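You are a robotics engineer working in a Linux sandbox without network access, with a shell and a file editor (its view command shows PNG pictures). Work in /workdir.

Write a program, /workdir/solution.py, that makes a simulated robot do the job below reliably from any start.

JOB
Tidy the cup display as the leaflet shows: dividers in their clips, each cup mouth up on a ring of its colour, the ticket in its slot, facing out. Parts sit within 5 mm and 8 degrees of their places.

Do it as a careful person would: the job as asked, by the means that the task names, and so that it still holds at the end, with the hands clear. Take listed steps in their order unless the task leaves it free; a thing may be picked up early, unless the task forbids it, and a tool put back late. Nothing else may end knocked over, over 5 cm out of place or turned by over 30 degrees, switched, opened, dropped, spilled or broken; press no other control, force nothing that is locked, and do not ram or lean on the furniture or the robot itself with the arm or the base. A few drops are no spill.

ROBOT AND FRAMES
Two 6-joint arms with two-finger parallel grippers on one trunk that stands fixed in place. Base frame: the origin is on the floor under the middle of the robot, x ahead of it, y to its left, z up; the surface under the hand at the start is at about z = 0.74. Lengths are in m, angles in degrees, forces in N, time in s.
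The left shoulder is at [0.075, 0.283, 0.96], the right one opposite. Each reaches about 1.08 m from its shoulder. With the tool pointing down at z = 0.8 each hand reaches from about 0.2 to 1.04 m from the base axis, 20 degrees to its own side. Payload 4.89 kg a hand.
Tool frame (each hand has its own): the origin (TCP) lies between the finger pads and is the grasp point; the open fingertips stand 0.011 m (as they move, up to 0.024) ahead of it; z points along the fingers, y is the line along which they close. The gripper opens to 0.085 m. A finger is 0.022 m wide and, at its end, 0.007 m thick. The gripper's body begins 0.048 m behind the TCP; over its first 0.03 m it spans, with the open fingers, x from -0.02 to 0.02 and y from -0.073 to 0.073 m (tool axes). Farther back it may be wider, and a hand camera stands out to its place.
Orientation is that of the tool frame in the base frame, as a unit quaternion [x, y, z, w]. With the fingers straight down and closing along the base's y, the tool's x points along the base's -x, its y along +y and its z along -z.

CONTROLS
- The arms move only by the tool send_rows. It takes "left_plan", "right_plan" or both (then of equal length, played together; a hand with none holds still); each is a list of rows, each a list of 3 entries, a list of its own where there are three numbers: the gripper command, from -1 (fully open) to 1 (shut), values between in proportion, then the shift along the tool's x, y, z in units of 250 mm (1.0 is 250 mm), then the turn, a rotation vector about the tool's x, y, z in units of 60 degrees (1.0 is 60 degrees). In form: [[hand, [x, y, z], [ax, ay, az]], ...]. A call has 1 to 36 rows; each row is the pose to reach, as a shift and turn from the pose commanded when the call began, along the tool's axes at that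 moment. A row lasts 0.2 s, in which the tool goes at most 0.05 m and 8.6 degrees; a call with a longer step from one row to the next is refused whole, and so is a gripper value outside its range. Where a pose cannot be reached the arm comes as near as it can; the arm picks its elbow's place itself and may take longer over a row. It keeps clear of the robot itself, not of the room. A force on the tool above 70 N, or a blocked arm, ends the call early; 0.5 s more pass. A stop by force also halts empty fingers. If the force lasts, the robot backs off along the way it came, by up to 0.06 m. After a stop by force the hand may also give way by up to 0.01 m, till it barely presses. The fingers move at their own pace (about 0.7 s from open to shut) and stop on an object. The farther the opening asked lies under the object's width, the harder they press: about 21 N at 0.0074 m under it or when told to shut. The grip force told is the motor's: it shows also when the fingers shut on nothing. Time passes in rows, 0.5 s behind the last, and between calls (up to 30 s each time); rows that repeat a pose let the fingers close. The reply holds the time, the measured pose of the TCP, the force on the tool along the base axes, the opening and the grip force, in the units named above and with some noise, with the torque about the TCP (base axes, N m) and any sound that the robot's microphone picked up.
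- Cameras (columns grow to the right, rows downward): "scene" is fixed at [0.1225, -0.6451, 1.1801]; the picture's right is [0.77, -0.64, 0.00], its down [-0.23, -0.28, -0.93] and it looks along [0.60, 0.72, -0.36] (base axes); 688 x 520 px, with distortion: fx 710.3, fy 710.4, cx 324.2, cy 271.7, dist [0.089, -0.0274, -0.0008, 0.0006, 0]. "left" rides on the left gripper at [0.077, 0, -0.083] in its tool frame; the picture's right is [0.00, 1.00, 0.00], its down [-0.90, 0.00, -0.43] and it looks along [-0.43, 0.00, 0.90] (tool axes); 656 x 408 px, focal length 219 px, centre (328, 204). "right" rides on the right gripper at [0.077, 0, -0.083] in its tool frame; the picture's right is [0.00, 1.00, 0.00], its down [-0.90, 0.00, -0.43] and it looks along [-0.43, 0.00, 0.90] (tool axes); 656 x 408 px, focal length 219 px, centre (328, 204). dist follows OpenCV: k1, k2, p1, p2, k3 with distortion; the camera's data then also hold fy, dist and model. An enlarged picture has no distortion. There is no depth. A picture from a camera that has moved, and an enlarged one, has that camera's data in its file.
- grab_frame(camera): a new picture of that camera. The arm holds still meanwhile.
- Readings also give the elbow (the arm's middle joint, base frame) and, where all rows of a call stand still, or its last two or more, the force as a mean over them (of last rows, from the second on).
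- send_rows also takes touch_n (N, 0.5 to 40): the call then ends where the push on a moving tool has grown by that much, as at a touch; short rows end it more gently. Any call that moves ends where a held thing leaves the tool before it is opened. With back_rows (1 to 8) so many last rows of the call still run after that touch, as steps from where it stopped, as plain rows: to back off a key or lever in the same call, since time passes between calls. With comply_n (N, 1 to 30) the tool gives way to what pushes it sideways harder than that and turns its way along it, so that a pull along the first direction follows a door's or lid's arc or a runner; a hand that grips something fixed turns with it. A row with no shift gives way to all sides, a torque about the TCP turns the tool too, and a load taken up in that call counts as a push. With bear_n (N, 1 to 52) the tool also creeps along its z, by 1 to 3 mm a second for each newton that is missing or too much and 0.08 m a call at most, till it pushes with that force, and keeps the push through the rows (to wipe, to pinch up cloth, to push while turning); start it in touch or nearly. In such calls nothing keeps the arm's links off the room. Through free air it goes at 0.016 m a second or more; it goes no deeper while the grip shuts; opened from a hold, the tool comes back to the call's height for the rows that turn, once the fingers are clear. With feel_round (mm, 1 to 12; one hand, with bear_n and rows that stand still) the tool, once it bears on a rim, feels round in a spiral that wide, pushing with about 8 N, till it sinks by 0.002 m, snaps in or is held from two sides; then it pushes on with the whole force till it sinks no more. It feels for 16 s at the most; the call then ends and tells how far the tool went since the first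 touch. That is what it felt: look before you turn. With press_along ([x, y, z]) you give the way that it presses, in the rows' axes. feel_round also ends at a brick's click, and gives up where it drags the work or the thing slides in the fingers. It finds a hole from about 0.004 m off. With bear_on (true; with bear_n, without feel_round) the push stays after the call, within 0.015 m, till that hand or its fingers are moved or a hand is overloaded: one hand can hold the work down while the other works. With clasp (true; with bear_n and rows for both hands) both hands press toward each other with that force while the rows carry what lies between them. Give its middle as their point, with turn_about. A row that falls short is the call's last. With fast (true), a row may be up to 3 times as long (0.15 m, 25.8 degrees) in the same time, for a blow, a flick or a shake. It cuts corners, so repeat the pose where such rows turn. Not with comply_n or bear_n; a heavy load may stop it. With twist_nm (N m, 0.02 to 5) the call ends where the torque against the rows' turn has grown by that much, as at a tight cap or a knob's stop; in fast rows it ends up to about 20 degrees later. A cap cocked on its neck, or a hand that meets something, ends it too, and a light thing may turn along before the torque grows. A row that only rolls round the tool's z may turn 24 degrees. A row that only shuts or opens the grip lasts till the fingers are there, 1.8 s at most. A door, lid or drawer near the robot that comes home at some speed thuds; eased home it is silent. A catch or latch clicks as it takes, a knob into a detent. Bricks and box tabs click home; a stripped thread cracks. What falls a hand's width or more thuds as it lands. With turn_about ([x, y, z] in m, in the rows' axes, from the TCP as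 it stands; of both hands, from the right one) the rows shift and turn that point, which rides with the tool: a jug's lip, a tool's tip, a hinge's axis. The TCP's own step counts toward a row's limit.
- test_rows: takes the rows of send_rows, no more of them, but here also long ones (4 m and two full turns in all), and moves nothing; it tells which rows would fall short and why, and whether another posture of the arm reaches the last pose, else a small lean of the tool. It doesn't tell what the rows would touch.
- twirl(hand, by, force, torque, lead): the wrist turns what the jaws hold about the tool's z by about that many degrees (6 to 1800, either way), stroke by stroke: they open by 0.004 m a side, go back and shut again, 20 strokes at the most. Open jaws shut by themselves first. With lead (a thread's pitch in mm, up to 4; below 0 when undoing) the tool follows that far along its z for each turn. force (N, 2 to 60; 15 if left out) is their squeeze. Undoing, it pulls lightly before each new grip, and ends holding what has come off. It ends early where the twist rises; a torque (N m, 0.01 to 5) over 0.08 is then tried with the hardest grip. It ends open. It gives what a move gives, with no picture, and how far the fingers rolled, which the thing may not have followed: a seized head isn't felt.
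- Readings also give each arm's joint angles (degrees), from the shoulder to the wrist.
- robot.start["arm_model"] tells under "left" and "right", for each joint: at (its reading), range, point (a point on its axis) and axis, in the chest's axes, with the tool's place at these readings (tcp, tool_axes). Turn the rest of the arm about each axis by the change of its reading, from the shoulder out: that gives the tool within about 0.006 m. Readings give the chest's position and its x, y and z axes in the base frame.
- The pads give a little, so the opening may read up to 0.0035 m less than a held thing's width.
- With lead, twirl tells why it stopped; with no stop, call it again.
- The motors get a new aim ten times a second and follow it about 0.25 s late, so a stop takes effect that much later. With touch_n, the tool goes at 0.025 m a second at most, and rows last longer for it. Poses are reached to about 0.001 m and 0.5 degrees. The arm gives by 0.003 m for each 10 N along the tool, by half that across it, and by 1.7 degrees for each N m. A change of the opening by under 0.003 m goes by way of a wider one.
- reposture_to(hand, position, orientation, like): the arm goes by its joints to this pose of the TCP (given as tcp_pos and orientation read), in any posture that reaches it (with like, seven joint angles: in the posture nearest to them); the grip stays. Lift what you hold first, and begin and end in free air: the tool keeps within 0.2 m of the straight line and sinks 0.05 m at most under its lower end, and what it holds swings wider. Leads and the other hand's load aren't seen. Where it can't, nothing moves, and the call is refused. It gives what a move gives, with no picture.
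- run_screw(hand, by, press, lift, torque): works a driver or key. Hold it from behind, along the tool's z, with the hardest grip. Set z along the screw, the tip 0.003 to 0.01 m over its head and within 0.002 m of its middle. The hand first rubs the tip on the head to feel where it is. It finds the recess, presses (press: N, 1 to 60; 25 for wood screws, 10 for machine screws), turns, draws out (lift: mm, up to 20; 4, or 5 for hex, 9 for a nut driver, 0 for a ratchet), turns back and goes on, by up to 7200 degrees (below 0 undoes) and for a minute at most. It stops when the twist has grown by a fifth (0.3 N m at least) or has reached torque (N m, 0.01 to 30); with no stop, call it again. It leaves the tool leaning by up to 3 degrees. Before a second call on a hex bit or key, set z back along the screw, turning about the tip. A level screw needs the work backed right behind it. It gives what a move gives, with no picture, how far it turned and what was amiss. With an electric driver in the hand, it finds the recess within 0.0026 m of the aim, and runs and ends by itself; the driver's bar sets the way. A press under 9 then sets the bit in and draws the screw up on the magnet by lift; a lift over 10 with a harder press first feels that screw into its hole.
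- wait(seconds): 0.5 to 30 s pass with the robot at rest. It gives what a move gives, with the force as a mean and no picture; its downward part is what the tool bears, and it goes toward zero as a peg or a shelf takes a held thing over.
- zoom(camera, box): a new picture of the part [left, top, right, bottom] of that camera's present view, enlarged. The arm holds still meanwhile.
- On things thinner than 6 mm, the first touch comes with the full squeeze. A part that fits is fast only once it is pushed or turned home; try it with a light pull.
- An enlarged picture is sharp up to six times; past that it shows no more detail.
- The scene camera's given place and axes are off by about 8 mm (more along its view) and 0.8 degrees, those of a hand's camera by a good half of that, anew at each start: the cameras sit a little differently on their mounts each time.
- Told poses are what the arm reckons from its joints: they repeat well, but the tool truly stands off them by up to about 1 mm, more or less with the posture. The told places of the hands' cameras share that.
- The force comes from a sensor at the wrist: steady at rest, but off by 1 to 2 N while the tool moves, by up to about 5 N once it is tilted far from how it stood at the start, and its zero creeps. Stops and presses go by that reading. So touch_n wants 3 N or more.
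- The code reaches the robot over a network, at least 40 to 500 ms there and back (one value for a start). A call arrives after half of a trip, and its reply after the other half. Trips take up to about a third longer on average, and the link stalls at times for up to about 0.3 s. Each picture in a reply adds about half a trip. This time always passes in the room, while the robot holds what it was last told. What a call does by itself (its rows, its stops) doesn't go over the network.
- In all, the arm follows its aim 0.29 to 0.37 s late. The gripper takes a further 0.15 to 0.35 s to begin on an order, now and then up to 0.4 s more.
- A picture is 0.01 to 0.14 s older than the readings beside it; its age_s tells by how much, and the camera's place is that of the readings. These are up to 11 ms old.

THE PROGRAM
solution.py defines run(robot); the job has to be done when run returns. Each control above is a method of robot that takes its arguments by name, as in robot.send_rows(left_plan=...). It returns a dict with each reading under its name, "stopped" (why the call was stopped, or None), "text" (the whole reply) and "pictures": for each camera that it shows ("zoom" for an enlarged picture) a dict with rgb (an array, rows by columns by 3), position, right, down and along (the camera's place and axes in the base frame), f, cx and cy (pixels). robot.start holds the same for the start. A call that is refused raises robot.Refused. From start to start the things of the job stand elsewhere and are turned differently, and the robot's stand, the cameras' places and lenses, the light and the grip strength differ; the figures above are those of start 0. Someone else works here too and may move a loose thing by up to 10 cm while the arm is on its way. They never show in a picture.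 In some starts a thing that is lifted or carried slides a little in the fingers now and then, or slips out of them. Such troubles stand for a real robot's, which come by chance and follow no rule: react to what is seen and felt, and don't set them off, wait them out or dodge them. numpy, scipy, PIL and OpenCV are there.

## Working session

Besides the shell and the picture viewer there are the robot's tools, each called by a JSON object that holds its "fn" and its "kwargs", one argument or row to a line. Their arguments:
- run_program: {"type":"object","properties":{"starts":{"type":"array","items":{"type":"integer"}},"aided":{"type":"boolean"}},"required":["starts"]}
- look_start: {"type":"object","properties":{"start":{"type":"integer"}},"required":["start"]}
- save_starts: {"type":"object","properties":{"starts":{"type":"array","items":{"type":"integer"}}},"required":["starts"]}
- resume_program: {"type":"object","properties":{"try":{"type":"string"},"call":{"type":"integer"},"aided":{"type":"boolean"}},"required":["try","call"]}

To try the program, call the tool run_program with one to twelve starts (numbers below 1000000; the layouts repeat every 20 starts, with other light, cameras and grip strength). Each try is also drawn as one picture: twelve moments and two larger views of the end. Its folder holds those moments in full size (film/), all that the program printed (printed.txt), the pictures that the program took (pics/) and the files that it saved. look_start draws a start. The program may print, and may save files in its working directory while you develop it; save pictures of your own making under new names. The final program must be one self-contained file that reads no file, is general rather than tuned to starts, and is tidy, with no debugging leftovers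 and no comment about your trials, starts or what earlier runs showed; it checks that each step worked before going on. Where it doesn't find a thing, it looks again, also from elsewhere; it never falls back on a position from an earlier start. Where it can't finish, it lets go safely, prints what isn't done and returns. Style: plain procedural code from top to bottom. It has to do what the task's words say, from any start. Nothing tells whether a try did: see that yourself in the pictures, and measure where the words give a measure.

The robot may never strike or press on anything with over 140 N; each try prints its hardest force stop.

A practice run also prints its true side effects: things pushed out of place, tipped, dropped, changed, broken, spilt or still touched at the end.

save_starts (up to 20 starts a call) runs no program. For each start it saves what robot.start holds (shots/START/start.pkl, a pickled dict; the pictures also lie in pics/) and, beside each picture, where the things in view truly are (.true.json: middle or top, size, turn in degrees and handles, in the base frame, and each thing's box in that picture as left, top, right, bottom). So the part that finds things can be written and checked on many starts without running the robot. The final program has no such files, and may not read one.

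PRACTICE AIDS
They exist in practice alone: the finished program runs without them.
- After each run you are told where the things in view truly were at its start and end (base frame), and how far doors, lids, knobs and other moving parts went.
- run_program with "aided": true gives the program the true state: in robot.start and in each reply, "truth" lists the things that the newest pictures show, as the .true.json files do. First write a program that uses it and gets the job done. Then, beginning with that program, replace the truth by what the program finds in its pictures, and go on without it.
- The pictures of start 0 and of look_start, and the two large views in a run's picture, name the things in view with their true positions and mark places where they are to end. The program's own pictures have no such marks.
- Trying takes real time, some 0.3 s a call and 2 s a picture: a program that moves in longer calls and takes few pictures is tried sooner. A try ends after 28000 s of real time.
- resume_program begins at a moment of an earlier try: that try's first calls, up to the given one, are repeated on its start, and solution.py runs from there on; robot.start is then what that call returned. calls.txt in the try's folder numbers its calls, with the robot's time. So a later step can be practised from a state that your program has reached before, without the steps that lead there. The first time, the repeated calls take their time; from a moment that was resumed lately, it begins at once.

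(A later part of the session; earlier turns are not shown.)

View /workdir/view/a.png

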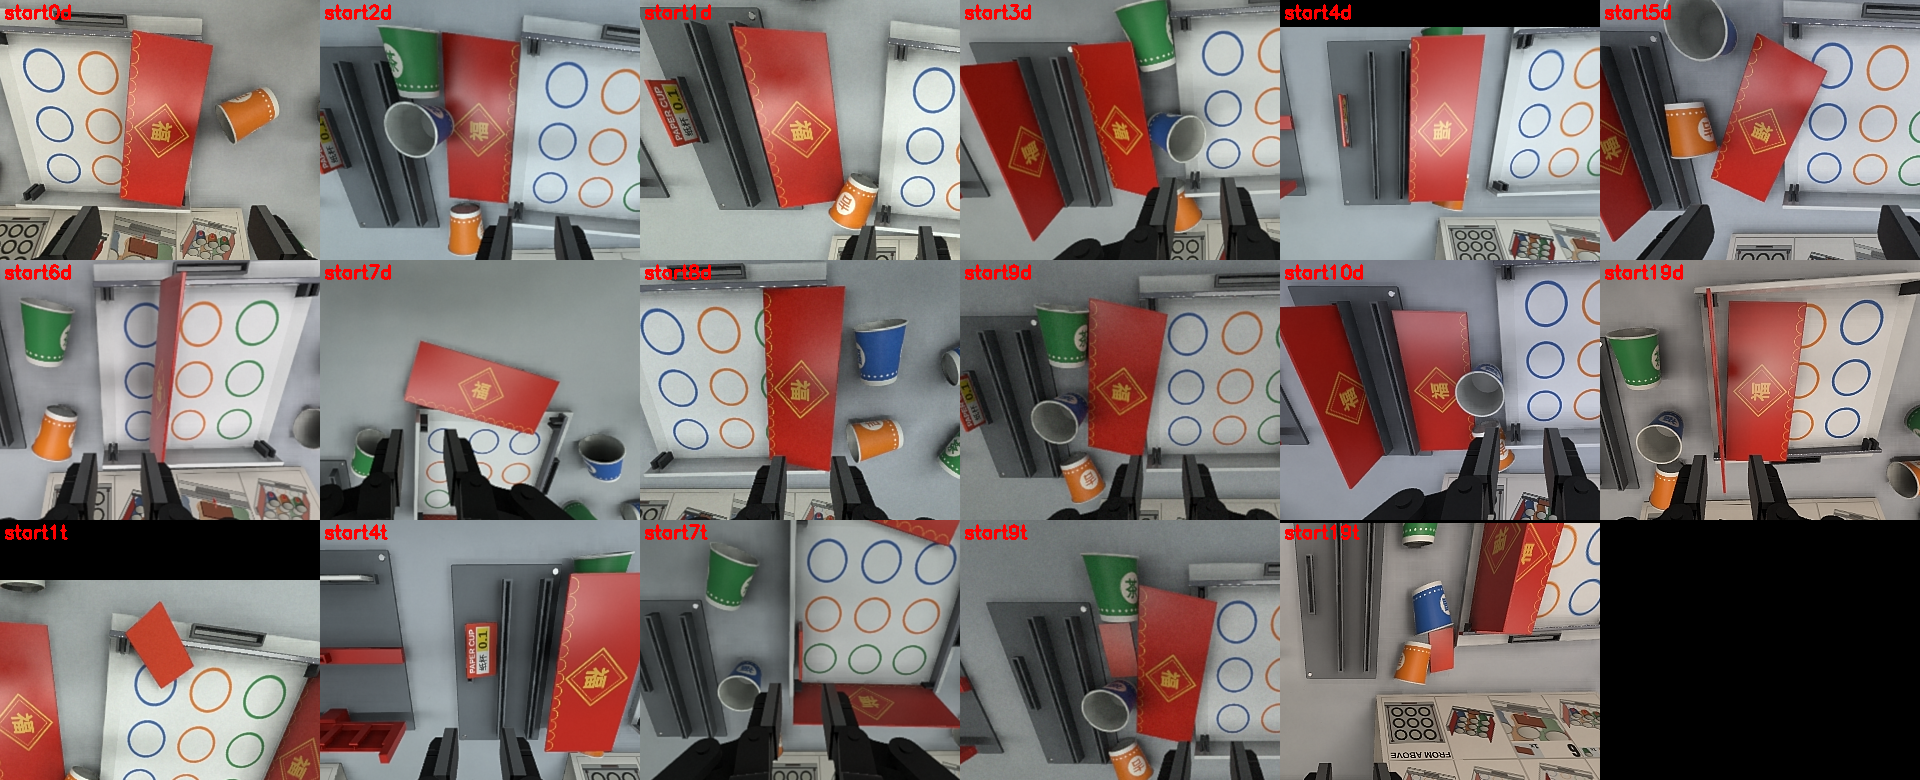

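```bash
cd /workdir; ls; wc -l src/*.py; cat tools/build.sh tools/dev.sh; cat src/p1_core.py
```

```text
__pycache__
dev
pics
runs
shots
solution.py
src
src_013
src_020
start0
tools
view
  1478 src/all.py
   324 src/p1_core.py
   402 src/p2_vision.py
   242 src/p3_plan.py
   510 src/p4_job.py
  2956 total
#!/bin/bash
# build.sh [extra files] -> solution.py
cd /workdir; cat src/p1_core.py src/p2_vision.py src/p3_plan.py src/p4_job.py > src/all.py; cat src/all.py "$@" > solution.py; python3 -m py_compile solution.py && wc -l solution.py
#!/bin/bash
cd /workdir; tools/build.sh dev/wrap.py dev/spies.py ${1:-dev/run_full.py}
"""Tidies the cup display: dividers into their clips, cups onto their rings, ticket into its slot.

Everything is found with the hands' cameras. Poses are 4 x 4 matrices, lengths are in m and
angles in degrees.
"""
from itertools import product
from types import SimpleNamespace

import cv2
import numpy as np
from scipy import ndimage
from scipy.optimize import least_squares, minimize
from scipy.spatial.transform import Rotation

# The robot.
SIDE = {"left": 1, "right": -1}
OTHER = {"left": "right", "right": "left"}
ARM_BASE = np.array([0.06, 0.42, 0.96])
UPPER_ARM, FOREARM, WRIST_ASIDE, WRIST_AHEAD, HAND_LENGTH = 0.425, 0.392, 0.134, 0.1, 0.242
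JOINT_RANGE = np.array([[-100, 100], [-70, 100], [14, 155], [-40, 220], [22, 158], [-168, 168]])
TRUNK_FRONT = 0.23
OPEN, FINGER_WIDTH = 0.085, 0.022
CAMERA = np.array([[0, -0.9026, -0.4305, 0.077], [1, 0, 0, 0], [0, -0.4305, 0.9026, -0.083], [0, 0, 0, 1]])

# The shelf, from its middle ring: x toward its back wall, y to the left, z up from its floor.
FLOOR = 0.012
RINGS = np.array([[x, y, 0] for x in (0.067, 0, -0.067) for y in (0.067, -0.067, 0)])
RING_RADII = (0.0216, 0.0250)
CLIP_Y = 0.1105
SLOT_X, SLOT_DEPTH = -0.122, 0.010
SHELF_PARTS = [([-0.131, -0.125, -FLOOR], [0.1115, 0.125, 0]),
               ([-0.112, -0.125, 0], [-0.107, 0.125, 0.018]),
               ([0.1065, -0.125, 0], [0.1115, 0.125, 0.040]),
               ([-0.129, -0.038, 0], [-0.116, 0.038, 0.010])]

# The parts, from their middles. A cup's z points to its mouth, a plate's y across its faces.
CUP_HALF, CUP_FOOT, CUP_RIM, CUP_SLOPE = 0.0315, 0.0208, 0.0285, 5.7
CUP_PRINT = (-0.025, 0.029)
CUP_LYING = (83, 0.025)
PLATE_HALF = {"divider": np.array([0.105, 0.0015, 0.045]), "ticket": np.array([0.035, 0.002, 0.021])}
RACK_FLOOR = 0.006
LEAFLET_WIDTH, LEAFLET_LENGTH = 0.42, 0.31
HUES = {"red": (0, 15), "orange": (27, 12), "green": (130, 40), "blue": (220, 28)}
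CUP_COLOURS = ("green", "orange", "blue")

UP = np.array([0, 0, 1.0])
TOOL_DOWN = np.diag([-1.0, 1, -1, 1])

S = SimpleNamespace()


class Trouble(Exception):
    """A step did not go as planned."""


# ---------------------------------------------------------------- poses

def shift(offset):
    offset = np.asarray(offset, float)
    pose = np.tile(np.eye(4), offset.shape[:-1] + (1, 1))
    pose[..., :3, 3] = offset
    return pose


def turn(vector):
    vector = np.asarray(vector, float)
    pose = np.tile(np.eye(4), vector.shape[:-1] + (1, 1))
    matrices = Rotation.from_rotvec(vector.reshape(-1, 3), degrees=True).as_matrix()
    pose[..., :3, :3] = matrices.reshape(vector.shape + (3,))
    return pose


def about(axis, angle):
    return turn(np.multiply.outer(angle, np.eye(3)["xyz".index(axis)]))


def raised(pose, height):
    return shift(np.multiply.outer(height, UP)) @ pose


def inverse(pose):
    return np.linalg.inv(pose)


def rotation_of(pose):
    return Rotation.from_matrix(pose[..., :3, :3]).as_rotvec(degrees=True)


def carried(pose, points):
    return points @ np.swapaxes(pose[..., :3, :3], -1, -2) + pose[..., None, :3, 3]


def length(vectors):
    return np.sqrt((np.asarray(vectors) ** 2).sum(-1))


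def unit(vectors):
    return vectors / (length(vectors)[..., None] + 1e-12)


def heading(vectors):
    return np.degrees(np.arctan2(vectors[..., 1], vectors[..., 0]))


def toward(angle):
    angle = np.radians(angle)
    return np.stack([np.cos(angle), np.sin(angle), np.zeros_like(angle)], -1)


def tilt(pose):
    return np.degrees(np.arccos(np.clip(pose[..., 2, 2], -1, 1)))


def wrapped(angle):
    return (angle + 180) % 360 - 180


def grid(*axes):
    return np.stack(np.meshgrid(*axes, indexing="ij"), -1).astype(float)


def tool_pose(values):
    """A tool pose from x, y, z, its lean about the base's x and y, and its spin."""
    values = np.asarray(values, float)
    return shift(values[..., :3]) @ turn(values[..., 3:] * [1, 1, 0]) @ about("z", values[..., 5]) @ TOOL_DOWN


def tool_values(pose):
    upright = pose @ TOOL_DOWN
    lean = unit(np.cross(UP, upright[:3, 2])) * tilt(upright)
    return np.r_[pose[:3, 3], lean[:2], heading((turn(-lean) @ upright)[:3, 0])]


# ---------------------------------------------------------------- the arms and the room they need

def posture(hand, poses):
    """The six joint angles and the corners of the arm, from the wrist to the shoulder."""
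    side = SIDE[hand]
    base = ARM_BASE * [1, side, 1]
    tool_x, tool_z = poses[..., :3, 0], poses[..., :3, 2]
    wrist = poses[..., :3, 3] - HAND_LENGTH * tool_z
    out = np.maximum(length((wrist - base)[..., :2]), WRIST_ASIDE + 0.01)
    swing = heading(wrist - base) + side * np.degrees(np.arcsin(WRIST_ASIDE / out))
    ahead, aside = toward(swing), toward(swing + 90)
    axis = unit(np.cross(tool_z, aside))
    knuckle = wrist - WRIST_AHEAD * axis
    far, high = ((knuckle - base) * ahead).sum(-1), knuckle[..., 2] - base[2]
    bend = np.arccos(np.clip((far ** 2 + high ** 2 - UPPER_ARM ** 2 - FOREARM ** 2) / (2 * UPPER_ARM * FOREARM), -1, 1))
    lift = np.arctan2(far, high) - np.arctan2(FOREARM * np.sin(bend), UPPER_ARM + FOREARM * np.cos(bend))
    pitch = np.arctan2(-axis[..., 2], (axis * ahead).sum(-1))
    yaw = np.arccos(np.clip((tool_z * aside).sum(-1), -1, 1))
    roll = np.arctan2((np.cross(axis, tool_x) * tool_z).sum(-1), -(tool_x * axis).sum(-1))
    angles = np.degrees(np.stack([-np.radians(swing), lift, bend, lift + bend - pitch, yaw, roll], -1))
    elbow = base + UPPER_ARM * (np.sin(lift)[..., None] * ahead + np.cos(lift)[..., None] * UP)
    inward = -side * WRIST_ASIDE * aside
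    corners = [wrist, knuckle, knuckle - inward, elbow, elbow + inward, base + inward]
    return angles, np.stack(corners, -2)


def reaches(hand, poses, spare=0):
    angles, corners = posture(hand, poses)
    in_range = ((angles > JOINT_RANGE[:, 0] + spare) & (angles < JOINT_RANGE[:, 1] - spare)).all(-1)
    return in_range & (corners[..., :2, 0].min(-1) > TRUNK_FRONT)


def finger_tip(width):
    return np.sqrt(0.0575 ** 2 - (width / 2 - 0.006) ** 2) - 0.0332


def gripper_balls(width):
    """Balls (x, y, z, radius) in the tool frame that fill the gripper."""
    half, tip = width / 2, finger_tip(width)
    knob = np.array([half + 0.026, tip - 0.051])
    elbow = np.array([np.interp(width, [0, 0.05, OPEN], [0.057, 0.064, 0.065]), -0.063 - 0.28 * width])
    pivot = np.array([half + 0.005, tip - 0.046])
    finger = [[x, half + 0.0035, tip - z, 0.0037] for x in (-0.0078, 0, 0.0078) for z in np.linspace(0.0035, 0.034, 5)]
    finger += [[x, half + 0.0085, tip - z, 0.0044] for x in (-0.0035, 0.0035) for z in np.linspace(0.011, 0.039, 4)]
    for x in (-1, 1):
        finger += [[x * 0.0075, *point, 0.0068] for point in np.linspace(knob, elbow, 4)]
        finger += [[x * 0.006, *(knob + pivot) / 2, 0.007]]
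        finger += [[x * 0.0125, *point, 0.0075] for point in np.linspace(pivot, [0.012, -0.078], 4)]
    finger += [[0, 0.012, -0.068, 0.021], [0, 0.03, -0.085, 0.02]]
    body = [[0, 0, -z, 0.043] for z in np.linspace(0.125, 0.2, 4)]
    body += [[-0.04, 0, -0.095, 0.021], [-0.04, 0, -0.115, 0.021], [0.081, 0, -0.099, 0.021], [0.055, 0, -0.114, 0.016]]
    return np.vstack([finger, np.array(finger) * [1, -1, 1, 1], body])


def placed(poses, balls):
    centres = carried(poses, balls[:, :3])
    return np.concatenate([centres, np.broadcast_to(balls[:, 3:], centres.shape[:-1] + (1,))], -1)


def arm_balls(hand, poses):
    corners = posture(hand, poses)[1]
    balls = []
    for link, shares, radius in ((0, (-0.1, 0.45), 0.06), (1, (-0.1, 0.45), 0.06), (2, np.linspace(0, 1, 8), 0.06),
                                 (4, np.linspace(0, 1, 6), 0.075)):
        start, end = corners[..., link, None, :], corners[..., link + 1, None, :]
        centres = start + np.array(shares)[:, None] * (end - start)
        balls.append(np.concatenate([centres, np.full(centres.shape[:-1] + (1,), radius)], -1))
    return np.concatenate(balls, -2)


def robot_balls(hand, poses, width):
    return np.concatenate([placed(poses, gripper_balls(width)), arm_balls(hand, poses)], -2)


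def cup_radius(height):
    return CUP_FOOT + (height + CUP_HALF) * np.tan(np.radians(CUP_SLOPE))


def thing_balls(thing):
    """Balls in the thing's own frame that fill it."""
    if thing.kind == "cup":
        return np.array([[*(toward(angle) * (cup_radius(z) - 0.003) + z * UP), 0.004]
                         for z in (-0.0275, 0, 0.0275) for angle in range(0, 360, 30)])
    x, y, z = PLATE_HALF[thing.kind]
    spots = grid(np.linspace(y - x, x - y, int(x * 200)), [0], [y - z, 0, z - y]).reshape(-1, 3)
    return np.c_[spots, np.full(len(spots), y)]


def solid_box(pose, low, high):
    low, high = np.array(low), np.array(high)
    return SimpleNamespace(pose=pose @ shift((low + high) / 2), half=(high - low) / 2, cup=False)


def solid_of(thing):
    cup = thing.kind == "cup"
    half = np.array([CUP_RIM, CUP_RIM, CUP_HALF]) if cup else PLATE_HALF[thing.kind]
    return SimpleNamespace(pose=thing.pose, half=half, cup=cup)


def distance_to(solid, points):
    local = (points - solid.pose[:3, 3]) @ solid.pose[:3, :3]
    if solid.cup:
        wall = cup_radius(np.clip(local[..., 2], -CUP_HALF, CUP_HALF)) + 0.001
        beyond = np.stack([length(local[..., :2]) - wall, abs(local[..., 2]) - CUP_HALF], -1)
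    else:
        beyond = abs(local) - solid.half
    return length(np.maximum(beyond, 0)) + np.minimum(beyond.max(-1), 0)


def clearance(balls, solids, enough=0.05):
    """The least gap between each set of balls and the solids, counted up to enough."""
    flat = balls.reshape(-1, 4)
    gaps = np.full(len(flat), enough)
    bottom = flat[:, 2] - flat[:, 3]
    for solid in solids:
        extent = abs(solid.pose[:3, :3]) @ solid.half + enough
        near = np.flatnonzero(bottom < solid.pose[2, 3] + extent[2])
        for axis in (0, 1):
            near = near[abs(flat[near, axis] - solid.pose[axis, 3]) < extent[axis] + flat[near, 3]]
        gaps[near] = np.minimum(gaps[near], distance_to(solid, flat[near, :3]) - flat[near, 3])
    return gaps.reshape(balls.shape[:-1]).min(-1)


def gap_between_arms(hand, poses, other_pose):
    hull = np.array([[0, 0, -0.02, 0.06], [0, 0, -0.08, 0.075], [0.07, 0, -0.1, 0.035], [0, 0, -0.17, 0.05]])
    own = np.concatenate([placed(poses, hull), arm_balls(hand, poses)], -2)[..., None, :]
    theirs = np.concatenate([placed(other_pose, hull), arm_balls(OTHER[hand], other_pose)], -2)
    return (length(own[..., :3] - theirs[:, :3]) - own[..., 3] - theirs[:, 3]).min((-1, -2))


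# ---------------------------------------------------------------- readings and moves

def tool(hand):
    pose = shift(S.reading[hand + "_tcp_pos"])
    pose[:3, :3] = Rotation.from_quat(S.reading[hand + "_orientation"]).as_matrix()
    return pose


def opening(hand):
    return S.reading[hand + "_gripper_width"]


def squeeze(hand):
    return S.reading[hand + "_gripper_force"]


def wrist_force(hand):
    return np.array(S.reading[hand + "_wrist_force"])


def send(hand, poses, **options):
    """One call through the poses. Returns why it was stopped, or None."""
    steps = inverse(tool(hand)) @ np.array(poses)
    command = float(np.clip(1 - 2 * S.width[hand] / OPEN, -1, 1))
    rows = [[command, (step[:3, 3] / 0.25).tolist(), (rotation_of(step) / 60).tolist()] for step in steps]
    S.reading = S.robot.send_rows(**{hand + "_plan": rows}, **options)
    return S.reading["stopped"]


def follow(hand, path, step=0.04, **options):
    """Takes the tool in straight legs through the poses. Returns why it was stopped, or None."""
    rows = [tool(hand)]
    for goal in path:
        start = rows[-1]
        leg = inverse(start) @ goal
        count = int(max(length(leg[:3, 3]) / step, length(rotation_of(leg)) / 7.5)) + 1
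        shares = np.arange(1, count + 1)[:, None] / count
        rows.extend(start @ shift(shares * leg[:3, 3]) @ turn(shares * rotation_of(leg)))
    rows = np.array(rows[1:])
    while len(rows):
        within = length(rotation_of(inverse(tool(hand)) @ rows[:34])) < 150
        count = int(np.cumprod(within).sum())
        stopped = send(hand, rows[:count], **options)
        if stopped:
            return stopped
        miss = inverse(tool(hand)) @ rows[count - 1]
        if length(miss[:3, 3]) > 0.009 or length(rotation_of(miss)) > 2:
            return "the arm fell short"
        rows = rows[count:]
    return None


def move(hand, *path, **options):
    stopped = follow(hand, path, **options)
    if stopped:
        raise Trouble(f"a move of the {hand} hand ended early ({stopped})")


def set_fingers(hand, width):
    S.width[hand] = width
    send(hand, [tool(hand)] * 2)
```

```bash
cd /workdir; cat src/p2_vision.py
```

```text
# ---------------------------------------------------------------- pictures

def camera(view):
    return view.tool @ CAMERA @ S.mount[view.hand]


def project(view, points):
    """The pixels of points, and how far ahead of the camera they lie."""
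    pose = camera(view)
    local = (points - pose[:3, 3]) @ pose[:3, :3]
    depth = np.maximum(local[..., 2], 1e-3)
    return local[..., :2] / depth[..., None] * view.f + view.centre, depth


def pixel(image, pixels):
    rows, columns = image.shape
    return image[np.clip(pixels[..., 1] + 0.5, 0, rows - 1).astype(int),
                 np.clip(pixels[..., 0] + 0.5, 0, columns - 1).astype(int)]


def view_of(hand, picture):
    """A picture as maps of light and of each colour, with the part that the robot leaves free."""
    axes = np.array([picture["right"], picture["down"], picture["along"]]).T
    pose = tool(hand)
    pose[:3, :3] = Rotation.from_matrix(axes @ CAMERA[:3, :3].T).as_matrix()
    view = SimpleNamespace(hand=hand, tool=pose, f=picture["f"], centre=np.array([picture["cx"], picture["cy"]]) - 0.5)
    rgb = cv2.GaussianBlur(picture["rgb"].astype(np.float32) + 1, (0, 0), 0.6)
    free = np.ones(rgb.shape[:2], np.uint8)
    balls = np.vstack([placed(pose, gripper_balls(opening(hand))[:-4]),
                       robot_balls(OTHER[hand], tool(OTHER[hand]), opening(OTHER[hand]))])
    for centre, depth, radius in zip(*project(view, balls[:, :3]), balls[:, 3]):
        if depth > radius + 0.015 and length(centre - view.centre) < 2.5 * view.f:
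            cv2.circle(free, tuple(centre.round().astype(int).tolist()), int((radius + 0.002) / depth * view.f), 0, -1)
    beside = cv2.erode(free, np.ones((61, 61))) == 0
    black = cv2.dilate(np.uint8(beside & (rgb.max(2) < 0.25 * np.percentile(rgb, 80))), np.ones((5, 5)))
    view.free = np.pad(((free > 0) & (black == 0))[3:-3, 3:-3], 3)
    if hand not in S.white:
        plain = rgb[view.free & (rgb.min(2) > 0.7 * rgb.max(2))]
        S.white[hand] = np.median(plain[plain[:, 1] > np.median(plain[:, 1])], axis=0)
    rgb = rgb / S.white[hand]
    hue, saturation, value = cv2.split(cv2.cvtColor(rgb, cv2.COLOR_RGB2HSV))
    view.maps, view.shows = {"light": np.log(rgb.mean(2) + 0.05) * 0.6, "dark": -rgb.min(2)}, {}
    for colour, (middle, spread) in HUES.items():
        match = np.clip((spread - abs(wrapped(hue - middle))) / 5 + 0.5, 0, 1)
        view.maps[colour] = match * saturation * value
        view.shows[colour] = np.uint8((match > 0.5) & (saturation > 0.35) & (value > 0.1))
    return view


def look(hand):
    return view_of(hand, S.robot.grab_frame(camera=hand)["pictures"][hand])


def in_sight(view, points, solids=()):
    """Which points lie in the free part of the picture with none of the solids before them."""
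    clear = pixel(view.free, project(view, points)[0])
    for solid in solids:
        eye = (camera(view)[:3, 3] - solid.pose[:3, 3]) @ solid.pose[:3, :3]
        rays = (points - solid.pose[:3, 3]) @ solid.pose[:3, :3] - eye + 1e-9
        near, far = (-solid.half - eye) / rays, (solid.half - eye) / rays
        enter, leave = np.minimum(near, far).max(-1), np.maximum(near, far).min(-1)
        clear = clear & ~((enter < leave) & (enter < 0.995) & (leave > 0))
    return clear


# ---------------------------------------------------------------- fitting outlines to edges

def cup_outline(cup, eye):
    """Edges as (map, points, their direction, the side on which the map is lower)."""
    edges = []
    off_axis, cone = length(eye[:2]), cup_radius(eye[2])
    if off_axis - cone > 0.15 * length(eye):
        span = np.degrees(np.arccos(np.clip(cone / off_axis, -1, 1)))
        heights = np.linspace(-0.02, 0.022, 8)
        for side in (-1, 1):
            out = toward(heading(eye) + side * span)
            edges.append((cup.colour, np.outer(cup_radius(heights), out) + np.outer(heights, UP), UP + 0.1 * out, out))
        out = toward(heading(eye) + np.linspace(-0.75, 0.75, 10) * span)
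        overhang = 0.0012 * np.clip(eye[2] / off_axis, 0, 2)
        for height, side in ((CUP_PRINT[0], -1), (CUP_PRINT[1] - overhang, 1)):
            edges.append((cup.colour, out * cup_radius(height) + height * UP, np.cross(UP, out), side * UP))
    if eye[2] - CUP_HALF > 0.35 * length(eye):
        out = toward(np.arange(0, 360, 6))
        edges.append(("light", out * (CUP_RIM - 0.0023) + (CUP_HALF - 0.0008) * UP, np.cross(UP, out), -out))
    return edges


def plate_outline(plate, eye):
    half, axes, edges = PLATE_HALF[plate.kind], np.eye(3), []
    for (a, b), sign_a, sign_b in product(((0, 1), (0, 2), (1, 2)), (-1, 1), (-1, 1)):
        if (sign_a * eye[a] > half[a]) != (sign_b * eye[b] > half[b]):
            along, out = axes[3 - a - b], sign_a * axes[a] + sign_b * axes[b]
            shares = np.linspace(-0.85, 0.85, int(np.clip(along @ half * 800, 2, 20)))
            edges.append(("red", (out + np.outer(shares, along)) * half, along, out))
    return edges


def shelf_outline(shelf, eye):
    out = toward(np.arange(0, 360, 15))
    return [("dark", ring + out * radius, np.cross(UP, out), side * out)
            for ring in RINGS for radius, side in zip(RING_RADII, (-1, 1))]


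def find_edges(view, thing, reach, solids):
    """Seeks the thing's outline within reach of where it is expected.

    Gives the outline's points in the thing's frame, for each the normal of the plane through the
    camera and the edge found, in the camera's frame, and whether an edge was there at all.
    """
    outline = {"cup": cup_outline, "shelf": shelf_outline}.get(thing.kind, plate_outline)
    found = [np.zeros((0, 7))]
    for name, points, along, out in outline(thing, (inverse(thing.pose) @ camera(view))[:3, 3]):
        pixels, depth = project(view, carried(thing.pose, points))
        tangent = unit(project(view, carried(thing.pose, points + 1e-4 * along))[0] - pixels)
        normal = tangent[:, ::-1] * [1, -1]
        normal *= np.sign(((project(view, carried(thing.pose, points + 1e-4 * out))[0] - pixels) * normal).sum(1))[:, None]
        span = float(np.clip(reach * view.f / np.median(depth), 2, 40))
        offsets = np.arange(-int(2 * span) - 2, int(2 * span) + 3) / 2
        spots = pixels[:, None] + normal[:, None] * offsets[:, None]
        profile = sum(ndimage.map_coordinates(view.maps[name], (spots + side * tangent[:, None]).T[::-1], order=1).T
                      for side in (-1, 0, 1)) / 3
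        drop = -ndimage.gaussian_filter1d(profile, 1.2, axis=1, order=1, mode="nearest") * 2
        peaks = (drop[:, 1:-1] > drop[:, :-2]) & (drop[:, 1:-1] >= drop[:, 2:]) & pixel(view.free, spots[:, 1:-1])
        strength = drop[:, 1:-1] * peaks
        best = (strength * np.exp(-(offsets[1:-1] / span) ** 2)).argmax(1)
        before, peak, after = (drop[np.arange(len(best)), best + k] for k in range(3))
        offset = offsets[best + 1] + np.clip((after - before) / (4 * (2 * peak - before - after) + 1e-9), -0.25, 0.25)
        ray = np.c_[(pixels + normal * offset[:, None] - view.centre) / view.f, np.ones(len(best))]
        plane = unit(np.cross(ray, np.c_[tangent, np.zeros(len(best))]))
        there = strength[np.arange(len(best)), best] > 0.02
        found.append(np.c_[points, plane, there][in_sight(view, carried(thing.pose, points), solids)])
    found = np.vstack(found)
    return found[:, :3], found[:, 3:6], found[:, 6] > 0


def edge_misses(view, pose, points, planes):
    """How far the points lie off their edges, in units of what a picture can tell."""
    local = carried(inverse(camera(view)) @ pose, points)
    return (local * planes).sum(1) / np.hypot(0.0004, 0.5 * local[:, 2] / view.f)


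def nudge(values):
    return shift(values[:3]) @ turn(values[3:])


def fit(thing, views, play, solids=(), reaches=(0.009, 0.005, 0.0025), frame=None):
    """Moves the thing's outline onto the edges that the views show.

    play tells how far it may shift along and turn about the axes of the frame, which are the
    base's unless given. Returns the fitted thing, with the share of its outline that was seen.
    """
    thing = SimpleNamespace(**vars(thing))
    frame = shift(thing.pose[:3, 3]) if frame is None else frame
    start, free = inverse(frame) @ thing.pose, np.flatnonzero(play)
    scales = np.diag(play)[free]
    values = np.zeros(len(free))
    for reach in reaches:
        edges = [(view, *find_edges(view, thing, reach, solids)) for view in views]

        def misses(trial):
            pose = frame @ nudge(trial @ scales) @ start
            return np.concatenate([edge_misses(view, pose, points[there], planes[there])
                                   for view, points, planes, there in edges] + [trial])

        for _ in range(3 if len(free) else 0):
            now = misses(values)
            slopes = np.array([(misses(values + 1e-3 * axis) - now) / 1e-3 for axis in np.eye(len(free))])
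            weights = 1 / (1 + (now * 0.002 / reach) ** 2)
            weights[-len(free):] = 1
            values = values - np.linalg.solve(slopes * weights @ slopes.T, slopes * weights @ now)
        thing.pose = frame @ nudge(values @ scales) @ start
    hits = np.concatenate([there & (abs(edge_misses(view, thing.pose, points, planes)) < 2)
                           for view, points, planes, there in edges])
    thing.expected, thing.seen = len(hits), hits.sum() / max(len(hits), 15)
    return thing


# ---------------------------------------------------------------- finding the shelf

def plan_map(view, image, spots):
    """What an image shows at spots of the room, and whether they are in the free part of it."""
    pixels = project(view, spots)[0]
    return pixel(image, pixels), pixel(view.free, pixels)


def tally(views, masks, spots):
    """For each spot, in how many views it falls on the mask, and in how many on their free part."""
    counts = np.zeros((2,) + spots.shape[:-1], np.float32)
    for view, mask in zip(views, masks):
        shown, free = plan_map(view, mask, spots)
        counts += shown * free, free
    return counts


def search_shelf(view):
    """The shelf by its nine rings, but for which side is its front. None if they don't show."""
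    cell = 0.002
    spots = grid(np.arange(0.2, 1.15, cell), np.arange(-0.6, 0.6, cell), [S.table + FLOOR])[:, :, 0]
    radius = length(grid(np.arange(-15, 16), np.arange(-15, 16))) * cell
    ring = np.float32(np.exp(-((radius - np.mean(RING_RADII)) / 0.003) ** 2))
    shade, free = plan_map(view, view.maps["dark"], spots)
    likeness = np.pad(cv2.matchTemplate(shade, ring, cv2.TM_CCOEFF_NORMED), 15) * free
    likeness = cv2.dilate(likeness, np.ones((3, 3))) * 0.8 + 0.2 * likeness
    best = (0.72, None)
    for yaw in range(-45, 45, 2):
        steps = np.round(carried(about("z", yaw), RINGS)[:, :2] / cell).astype(int)
        total = sum(np.roll(likeness, -step, (0, 1)) for step in steps) / len(RINGS)
        if total.max() > best[0]:
            best = (total.max(), shift(spots[np.unravel_index(total.argmax(), total.shape)]) @ about("z", yaw))
    if best[1] is None:
        return None
    shelf = SimpleNamespace(kind="shelf", pose=best[1], likeness=best[0])
    return fit(shelf, [view], [0.01, 0.01, 0, 0, 0, 3], reaches=(0.006, 0.003))


def face_shelf(views):
    """Turns the shelf's frame by quarters till the ticket's dark holder lies at its front."""
    sides = S.shelf.pose @ about("z", np.arange(4) * 90)
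    holder = grid([SLOT_X - 0.003, SLOT_X + 0.003], np.linspace(-0.03, 0.03, 9), [SLOT_DEPTH]).reshape(-1, 3)
    shades = [plan_map(view, view.maps["dark"], carried(sides, holder)) for view in views]
    darkness = sum(((shade + 1) * free).sum(1) for shade, free in shades) / (sum(free.sum(1) for _, free in shades) + 1e-9)
    S.shelf.pose = sides[darkness.argmax()]


def ring_colours(views):
    circle = toward(np.arange(0, 360, 10)) * np.mean(RING_RADII)
    spots = carried(S.shelf.pose, RINGS[:, None] + circle)
    amounts = [sum(plan_map(view, view.maps[colour] * view.free, spots)[0].sum(1) for view in views) for colour in CUP_COLOURS]
    return [CUP_COLOURS[index] for index in np.argmax(amounts, axis=0)]


def calibrate(views):
    """Finds how the two cameras sit on their mounts, together with the shelf's pose."""
    start, values = S.shelf.pose, np.zeros(16)
    scales = np.array([0.01, 0.01, 0.005, 3] + 2 * [0.005, 0.005, 0.008, 0.7, 0.7, 0.7])

    def adopt(trial):
        real = trial * scales
        S.shelf.pose = start @ shift(real[:3]) @ about("z", real[3])
        S.mount = {"left": nudge(real[4:10]), "right": nudge(real[10:])}

    def misses(trial, edges):
        adopt(trial)
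        return np.concatenate([edge_misses(view, S.shelf.pose, points[there], planes[there])
                               for view, points, planes, there in edges] + [trial])

    for reach in (0.01, 0.008, 0.005, 0.003, 0.002):
        edges = [(view, *find_edges(view, S.shelf, reach, ())) for view in views]
        values = least_squares(misses, values, args=(edges,), loss="soft_l1", f_scale=reach * 300, max_nfev=12).x
        adopt(values)
    S.table = S.shelf.pose[2, 3] - FLOOR
    return np.median(abs(misses(values, edges)))


def shelf_solids():
    return [solid_box(S.shelf.pose, low, high) for low, high in SHELF_PARTS]


# ---------------------------------------------------------------- finding the leaflet

def find_leaflet(views):
    """The leaning plane behind the shelf on which the pictures of all views agree, as a frame at its foot."""
    prints = [cv2.GaussianBlur(view.maps["light"], (0, 0), 2) - cv2.GaussianBlur(view.maps["light"], (0, 0), 6) for view in views]
    x, y = S.shelf.pose[:2, 3]
    sheet = grid([0], np.arange(-0.42, 0.42, 0.005), np.arange(0.08, LEAFLET_LENGTH, 0.005))[0]

    def frame(values):
        return shift([values[0] / 100, y, S.table]) @ about("z", values[1]) @ about("y", values[2])

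    def agreement(values):
        shades, free = np.array([plan_map(view, image, carried(frame(values), sheet)) for view, image in zip(views, prints)]).swapaxes(0, 1)
        shades = np.clip(shades, -0.05, 0.05) * free
        columns = (shades.sum(0) ** 2 - (shades ** 2).sum(0)).sum(1) / ((free.sum(0) ** 2).sum(1) + 50)
        return np.convolve(columns, np.ones(round(LEAFLET_WIDTH / 0.005)), "same")

    foot = max(np.arange(x * 100 + 10, x * 100 + 40, 0.7), key=lambda foot: agreement([foot, 0, 30]).max())
    simplex = np.array([foot, 0, 30]) + np.vstack([np.zeros(3), np.diag([0.5, 2, 2])])
    values = minimize(lambda trial: -agreement(trial).max(), simplex[0], method="Nelder-Mead",
                      options={"initial_simplex": simplex, "maxfev": 60}).x
    middle = sheet[agreement(values).argmax(), 0, 1]
    return frame(values) @ shift([0, middle, 0])


# ---------------------------------------------------------------- finding the dividers and the ticket

def search_plates(kind, views, obstacles):
    """Thin red plates of this kind that stand in the rack, the best first."""
    cell, half = 0.002, PLATE_HALF[kind]
    top = S.table + RACK_FLOOR + 2 * half[2]
    spots = grid(np.arange(0.3, 1.05, cell), np.arange(-0.7, 0.7, cell), [top - 0.006, top + 0.008])
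    shown, free = tally(views, [cv2.dilate(view.shows["red"], np.ones((3, 3))) for view in views], spots)
    red = np.float32(0.5 ** (free - shown) * (free > 1))
    reach = int(half[0] / cell) + 10
    offsets = grid(np.arange(-reach, reach + 1), np.arange(-reach, reach + 1), [0])[:, :, 0] * cell
    best, best_yaw, plates = np.zeros(spots.shape[:2]), np.zeros(spots.shape[:2]), []
    for yaw in range(-90, 90, 3):
        along, across = abs(offsets @ toward(yaw)), abs(offsets @ toward(yaw + 90))
        line = (along < half[0]) & (across < 0.0015)
        flanks = (along < half[0]) & (abs(across - 0.011) < 0.0015)
        ends = (abs(along - half[0] - 0.01) < 0.007) & (across < 0.0015)
        kernel = line / line.sum() - flanks / flanks.sum() - 0.5 * ends / ends.sum()
        score = cv2.filter2D(red[..., 0], -1, kernel) - cv2.filter2D(red[..., 1], -1, line / line.sum())
        best, best_yaw = np.maximum(best, score), np.where(score > best, yaw, best_yaw)
    while best.max() > 0.2 and len(plates) < 3:
        index = np.unravel_index(best.argmax(), best.shape)
        pose = shift([*spots[index][0, :2], top - half[2]]) @ about("z", best_yaw[index])
        plates.append(SimpleNamespace(kind=kind, pose=pose))
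        local = abs(carried(inverse(pose), spots[:, :, 0]))
        best[(local[..., 0] < 2 * half[0]) & (local[..., 1] < 0.025)] = 0
    return [fit(plate, views, [0.01, 0.01, 0.0001, 0.5, 0.1, 3],
                obstacles + rack_under(plate) + [solid_of(other) for other in plates if other is not plate]) for plate in plates]


def rack_under(plate):
    half = PLATE_HALF[plate.kind]
    foot = shift([*plate.pose[:2, 3], S.table]) @ about("z", heading(plate.pose[:3, 0]))
    return [solid_box(foot, [-half[0] - beyond, -wide, 0], [half[0] + beyond, wide, high])
            for beyond, wide, high in ((0.002, 0.0048, 0.026), (0.02, 0.024, RACK_FLOOR))]


# ---------------------------------------------------------------- finding the cups

def resting_poses(floor):
    """A cup upright, upside down, and lying every way round, over the origin."""
    lying = raised(about("z", np.arange(0, 360, 20)) @ about("y", CUP_LYING[0]), CUP_LYING[1])
    return raised(np.concatenate([raised(about("y", [0, 180]), CUP_HALF), lying]), floor)


def cup_likeness(colour, poses, views):
    """How well cups at the poses explain the colour: 1 if it is all over their walls and nowhere beside."""
    out = toward(np.arange(0, 360, 36))
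    wall = np.vstack([out * cup_radius(z) + z * UP for z in (-0.019, 0.002, 0.022)])
    normals = np.vstack([out] * 3)
    halo = wall + 0.007 * normals
    ends = np.vstack([out[::2] * 0.65 * cup_radius(z) + z * UP for z in (-0.034, 0.034)])
    points = carried(poses, np.vstack([wall, halo, ends]))
    sums = np.zeros((2, 2, len(poses)))
    for view in views:
        eye = np.einsum("ni,nij->nj", camera(view)[:3, 3] - poses[:, :3, 3], poses[:, :3, :3])
        facing = unit(eye) @ (normals - 0.1 * UP).T
        weights = np.c_[np.maximum(facing, 0), 0.5 * (abs(facing) < 0.4), unit(eye)[:, 2:] * np.sign(ends[:, 2]) > -0.1]
        pixels = project(view, points)[0]
        others = sum(view.shows[name] for name in HUES if name != colour)
        weights = weights * pixel(view.free & (others < 0.5), pixels) * (0.3 / length(eye))[:, None] ** 2
        shown = pixel(view.shows[colour], pixels) * weights
        for part, columns in enumerate((slice(len(wall)), slice(len(wall), None))):
            sums[part] += shown[:, columns].sum(1), weights[:, columns].sum(1)
    return sums[0, 0] / (sums[0, 1] + 3) - sums[1, 0] / (sums[1, 1] + 3)


def floor_under(spots):
    local = carried(inverse(S.shelf.pose), np.asarray(spots))
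    low, high = SHELF_PARTS[0]
    return S.table + FLOOR * ((local[..., :2] > low[:2]) & (local[..., :2] < high[:2])).all(-1)


def fit_cup(cup, views, obstacles=(), **options):
    """Fits a cup that rests as it did before."""
    upright = abs(cup.pose[2, 2]) > 0.95
    return fit(cup, views, [0.01, 0.01, 0, 0, 0, 0 if upright else 15], obstacles, **options)


def settle_cup(cup, views, obstacles):
    """Fits a cup in any pose, and takes it as at rest on its floor if it very nearly is."""
    cup = fit_cup(cup, views, obstacles, reaches=(0.012, 0.008))
    free = fit(cup, views, [0.01, 0.01, 0.005, 10, 10, 10], obstacles)
    x, y, z = free.pose[:3, 3]
    rests = resting_poses(floor_under([[x, y, z]])[0])[:3]
    rests = shift([x, y, 0]) @ about("z", heading(free.pose[:3, 2])) @ rests
    rest = rests[abs(tilt(rests) - tilt(free.pose)).argmin()]
    if abs(tilt(rest) - tilt(free.pose)) > 7 or abs(rest[2, 3] - z) > 0.004:
        free.pose = shift([x, y, z]) @ about("z", heading(free.pose[:3, 2])) @ about("y", tilt(free.pose))
        return free
    free.pose = rest
    return fit_cup(free, views, obstacles, reaches=(0.004, 0.0025))


def search_cups(colour, views, count, known):
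    """Up to count cups of this colour besides the known things."""
    spots = grid(np.arange(0.25, 1.12, 0.009), np.arange(-0.6, 0.7, 0.009), [S.table + 0.022]).reshape(-1, 3)
    blobs = [cv2.dilate(cv2.erode(view.shows[colour], np.ones((3, 3))), np.ones((9, 9))) for view in views]
    shown, free = tally(views, blobs, spots)
    spots = spots[shown > 0.25 * free + 0.3]
    poses = (shift(np.c_[spots[:, :2], floor_under(spots)])[:, None] @ resting_poses(0)).reshape(-1, 4, 4)
    scores = np.concatenate([cup_likeness(colour, poses[first:first + 4000], views) for first in range(0, len(poses) + 1, 4000)])
    cups = []
    obstacles = shelf_solids() + [solid_of(thing) for thing in known]
    for thing in known:
        scores[distance_to(solid_of(thing), poses[:, :3, 3]) < 0.012] = 0
    while len(cups) < count and scores.max(initial=0) > 0.25:
        near = length(poses[:, :3, 3] - poses[scores.argmax(), :3, 3]) < 0.04
        best = poses[scores.argmax()]
        askew = poses[(scores * near * (abs(poses[:, :3, 2] @ best[:3, 2]) < 0.6)).argmax()]
        flipped = poses[(scores * near * (poses[:, :3, 2] @ best[:3, 2] < -0.85)).argmax()]
        fits = [settle_cup(SimpleNamespace(kind="cup", colour=colour, pose=pose), views, obstacles) for pose in (best, askew, flipped)]
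        cup = max(fits, key=lambda cup: cup.seen + cup_likeness(colour, cup.pose[None], views)[0])
        scores[near] = 0
        if cup.seen > 0.45 and all(length(cup.pose[:3, 3] - other.pose[:3, 3]) > 0.03 for other in cups):
            cups.append(cup)
    return cups
```

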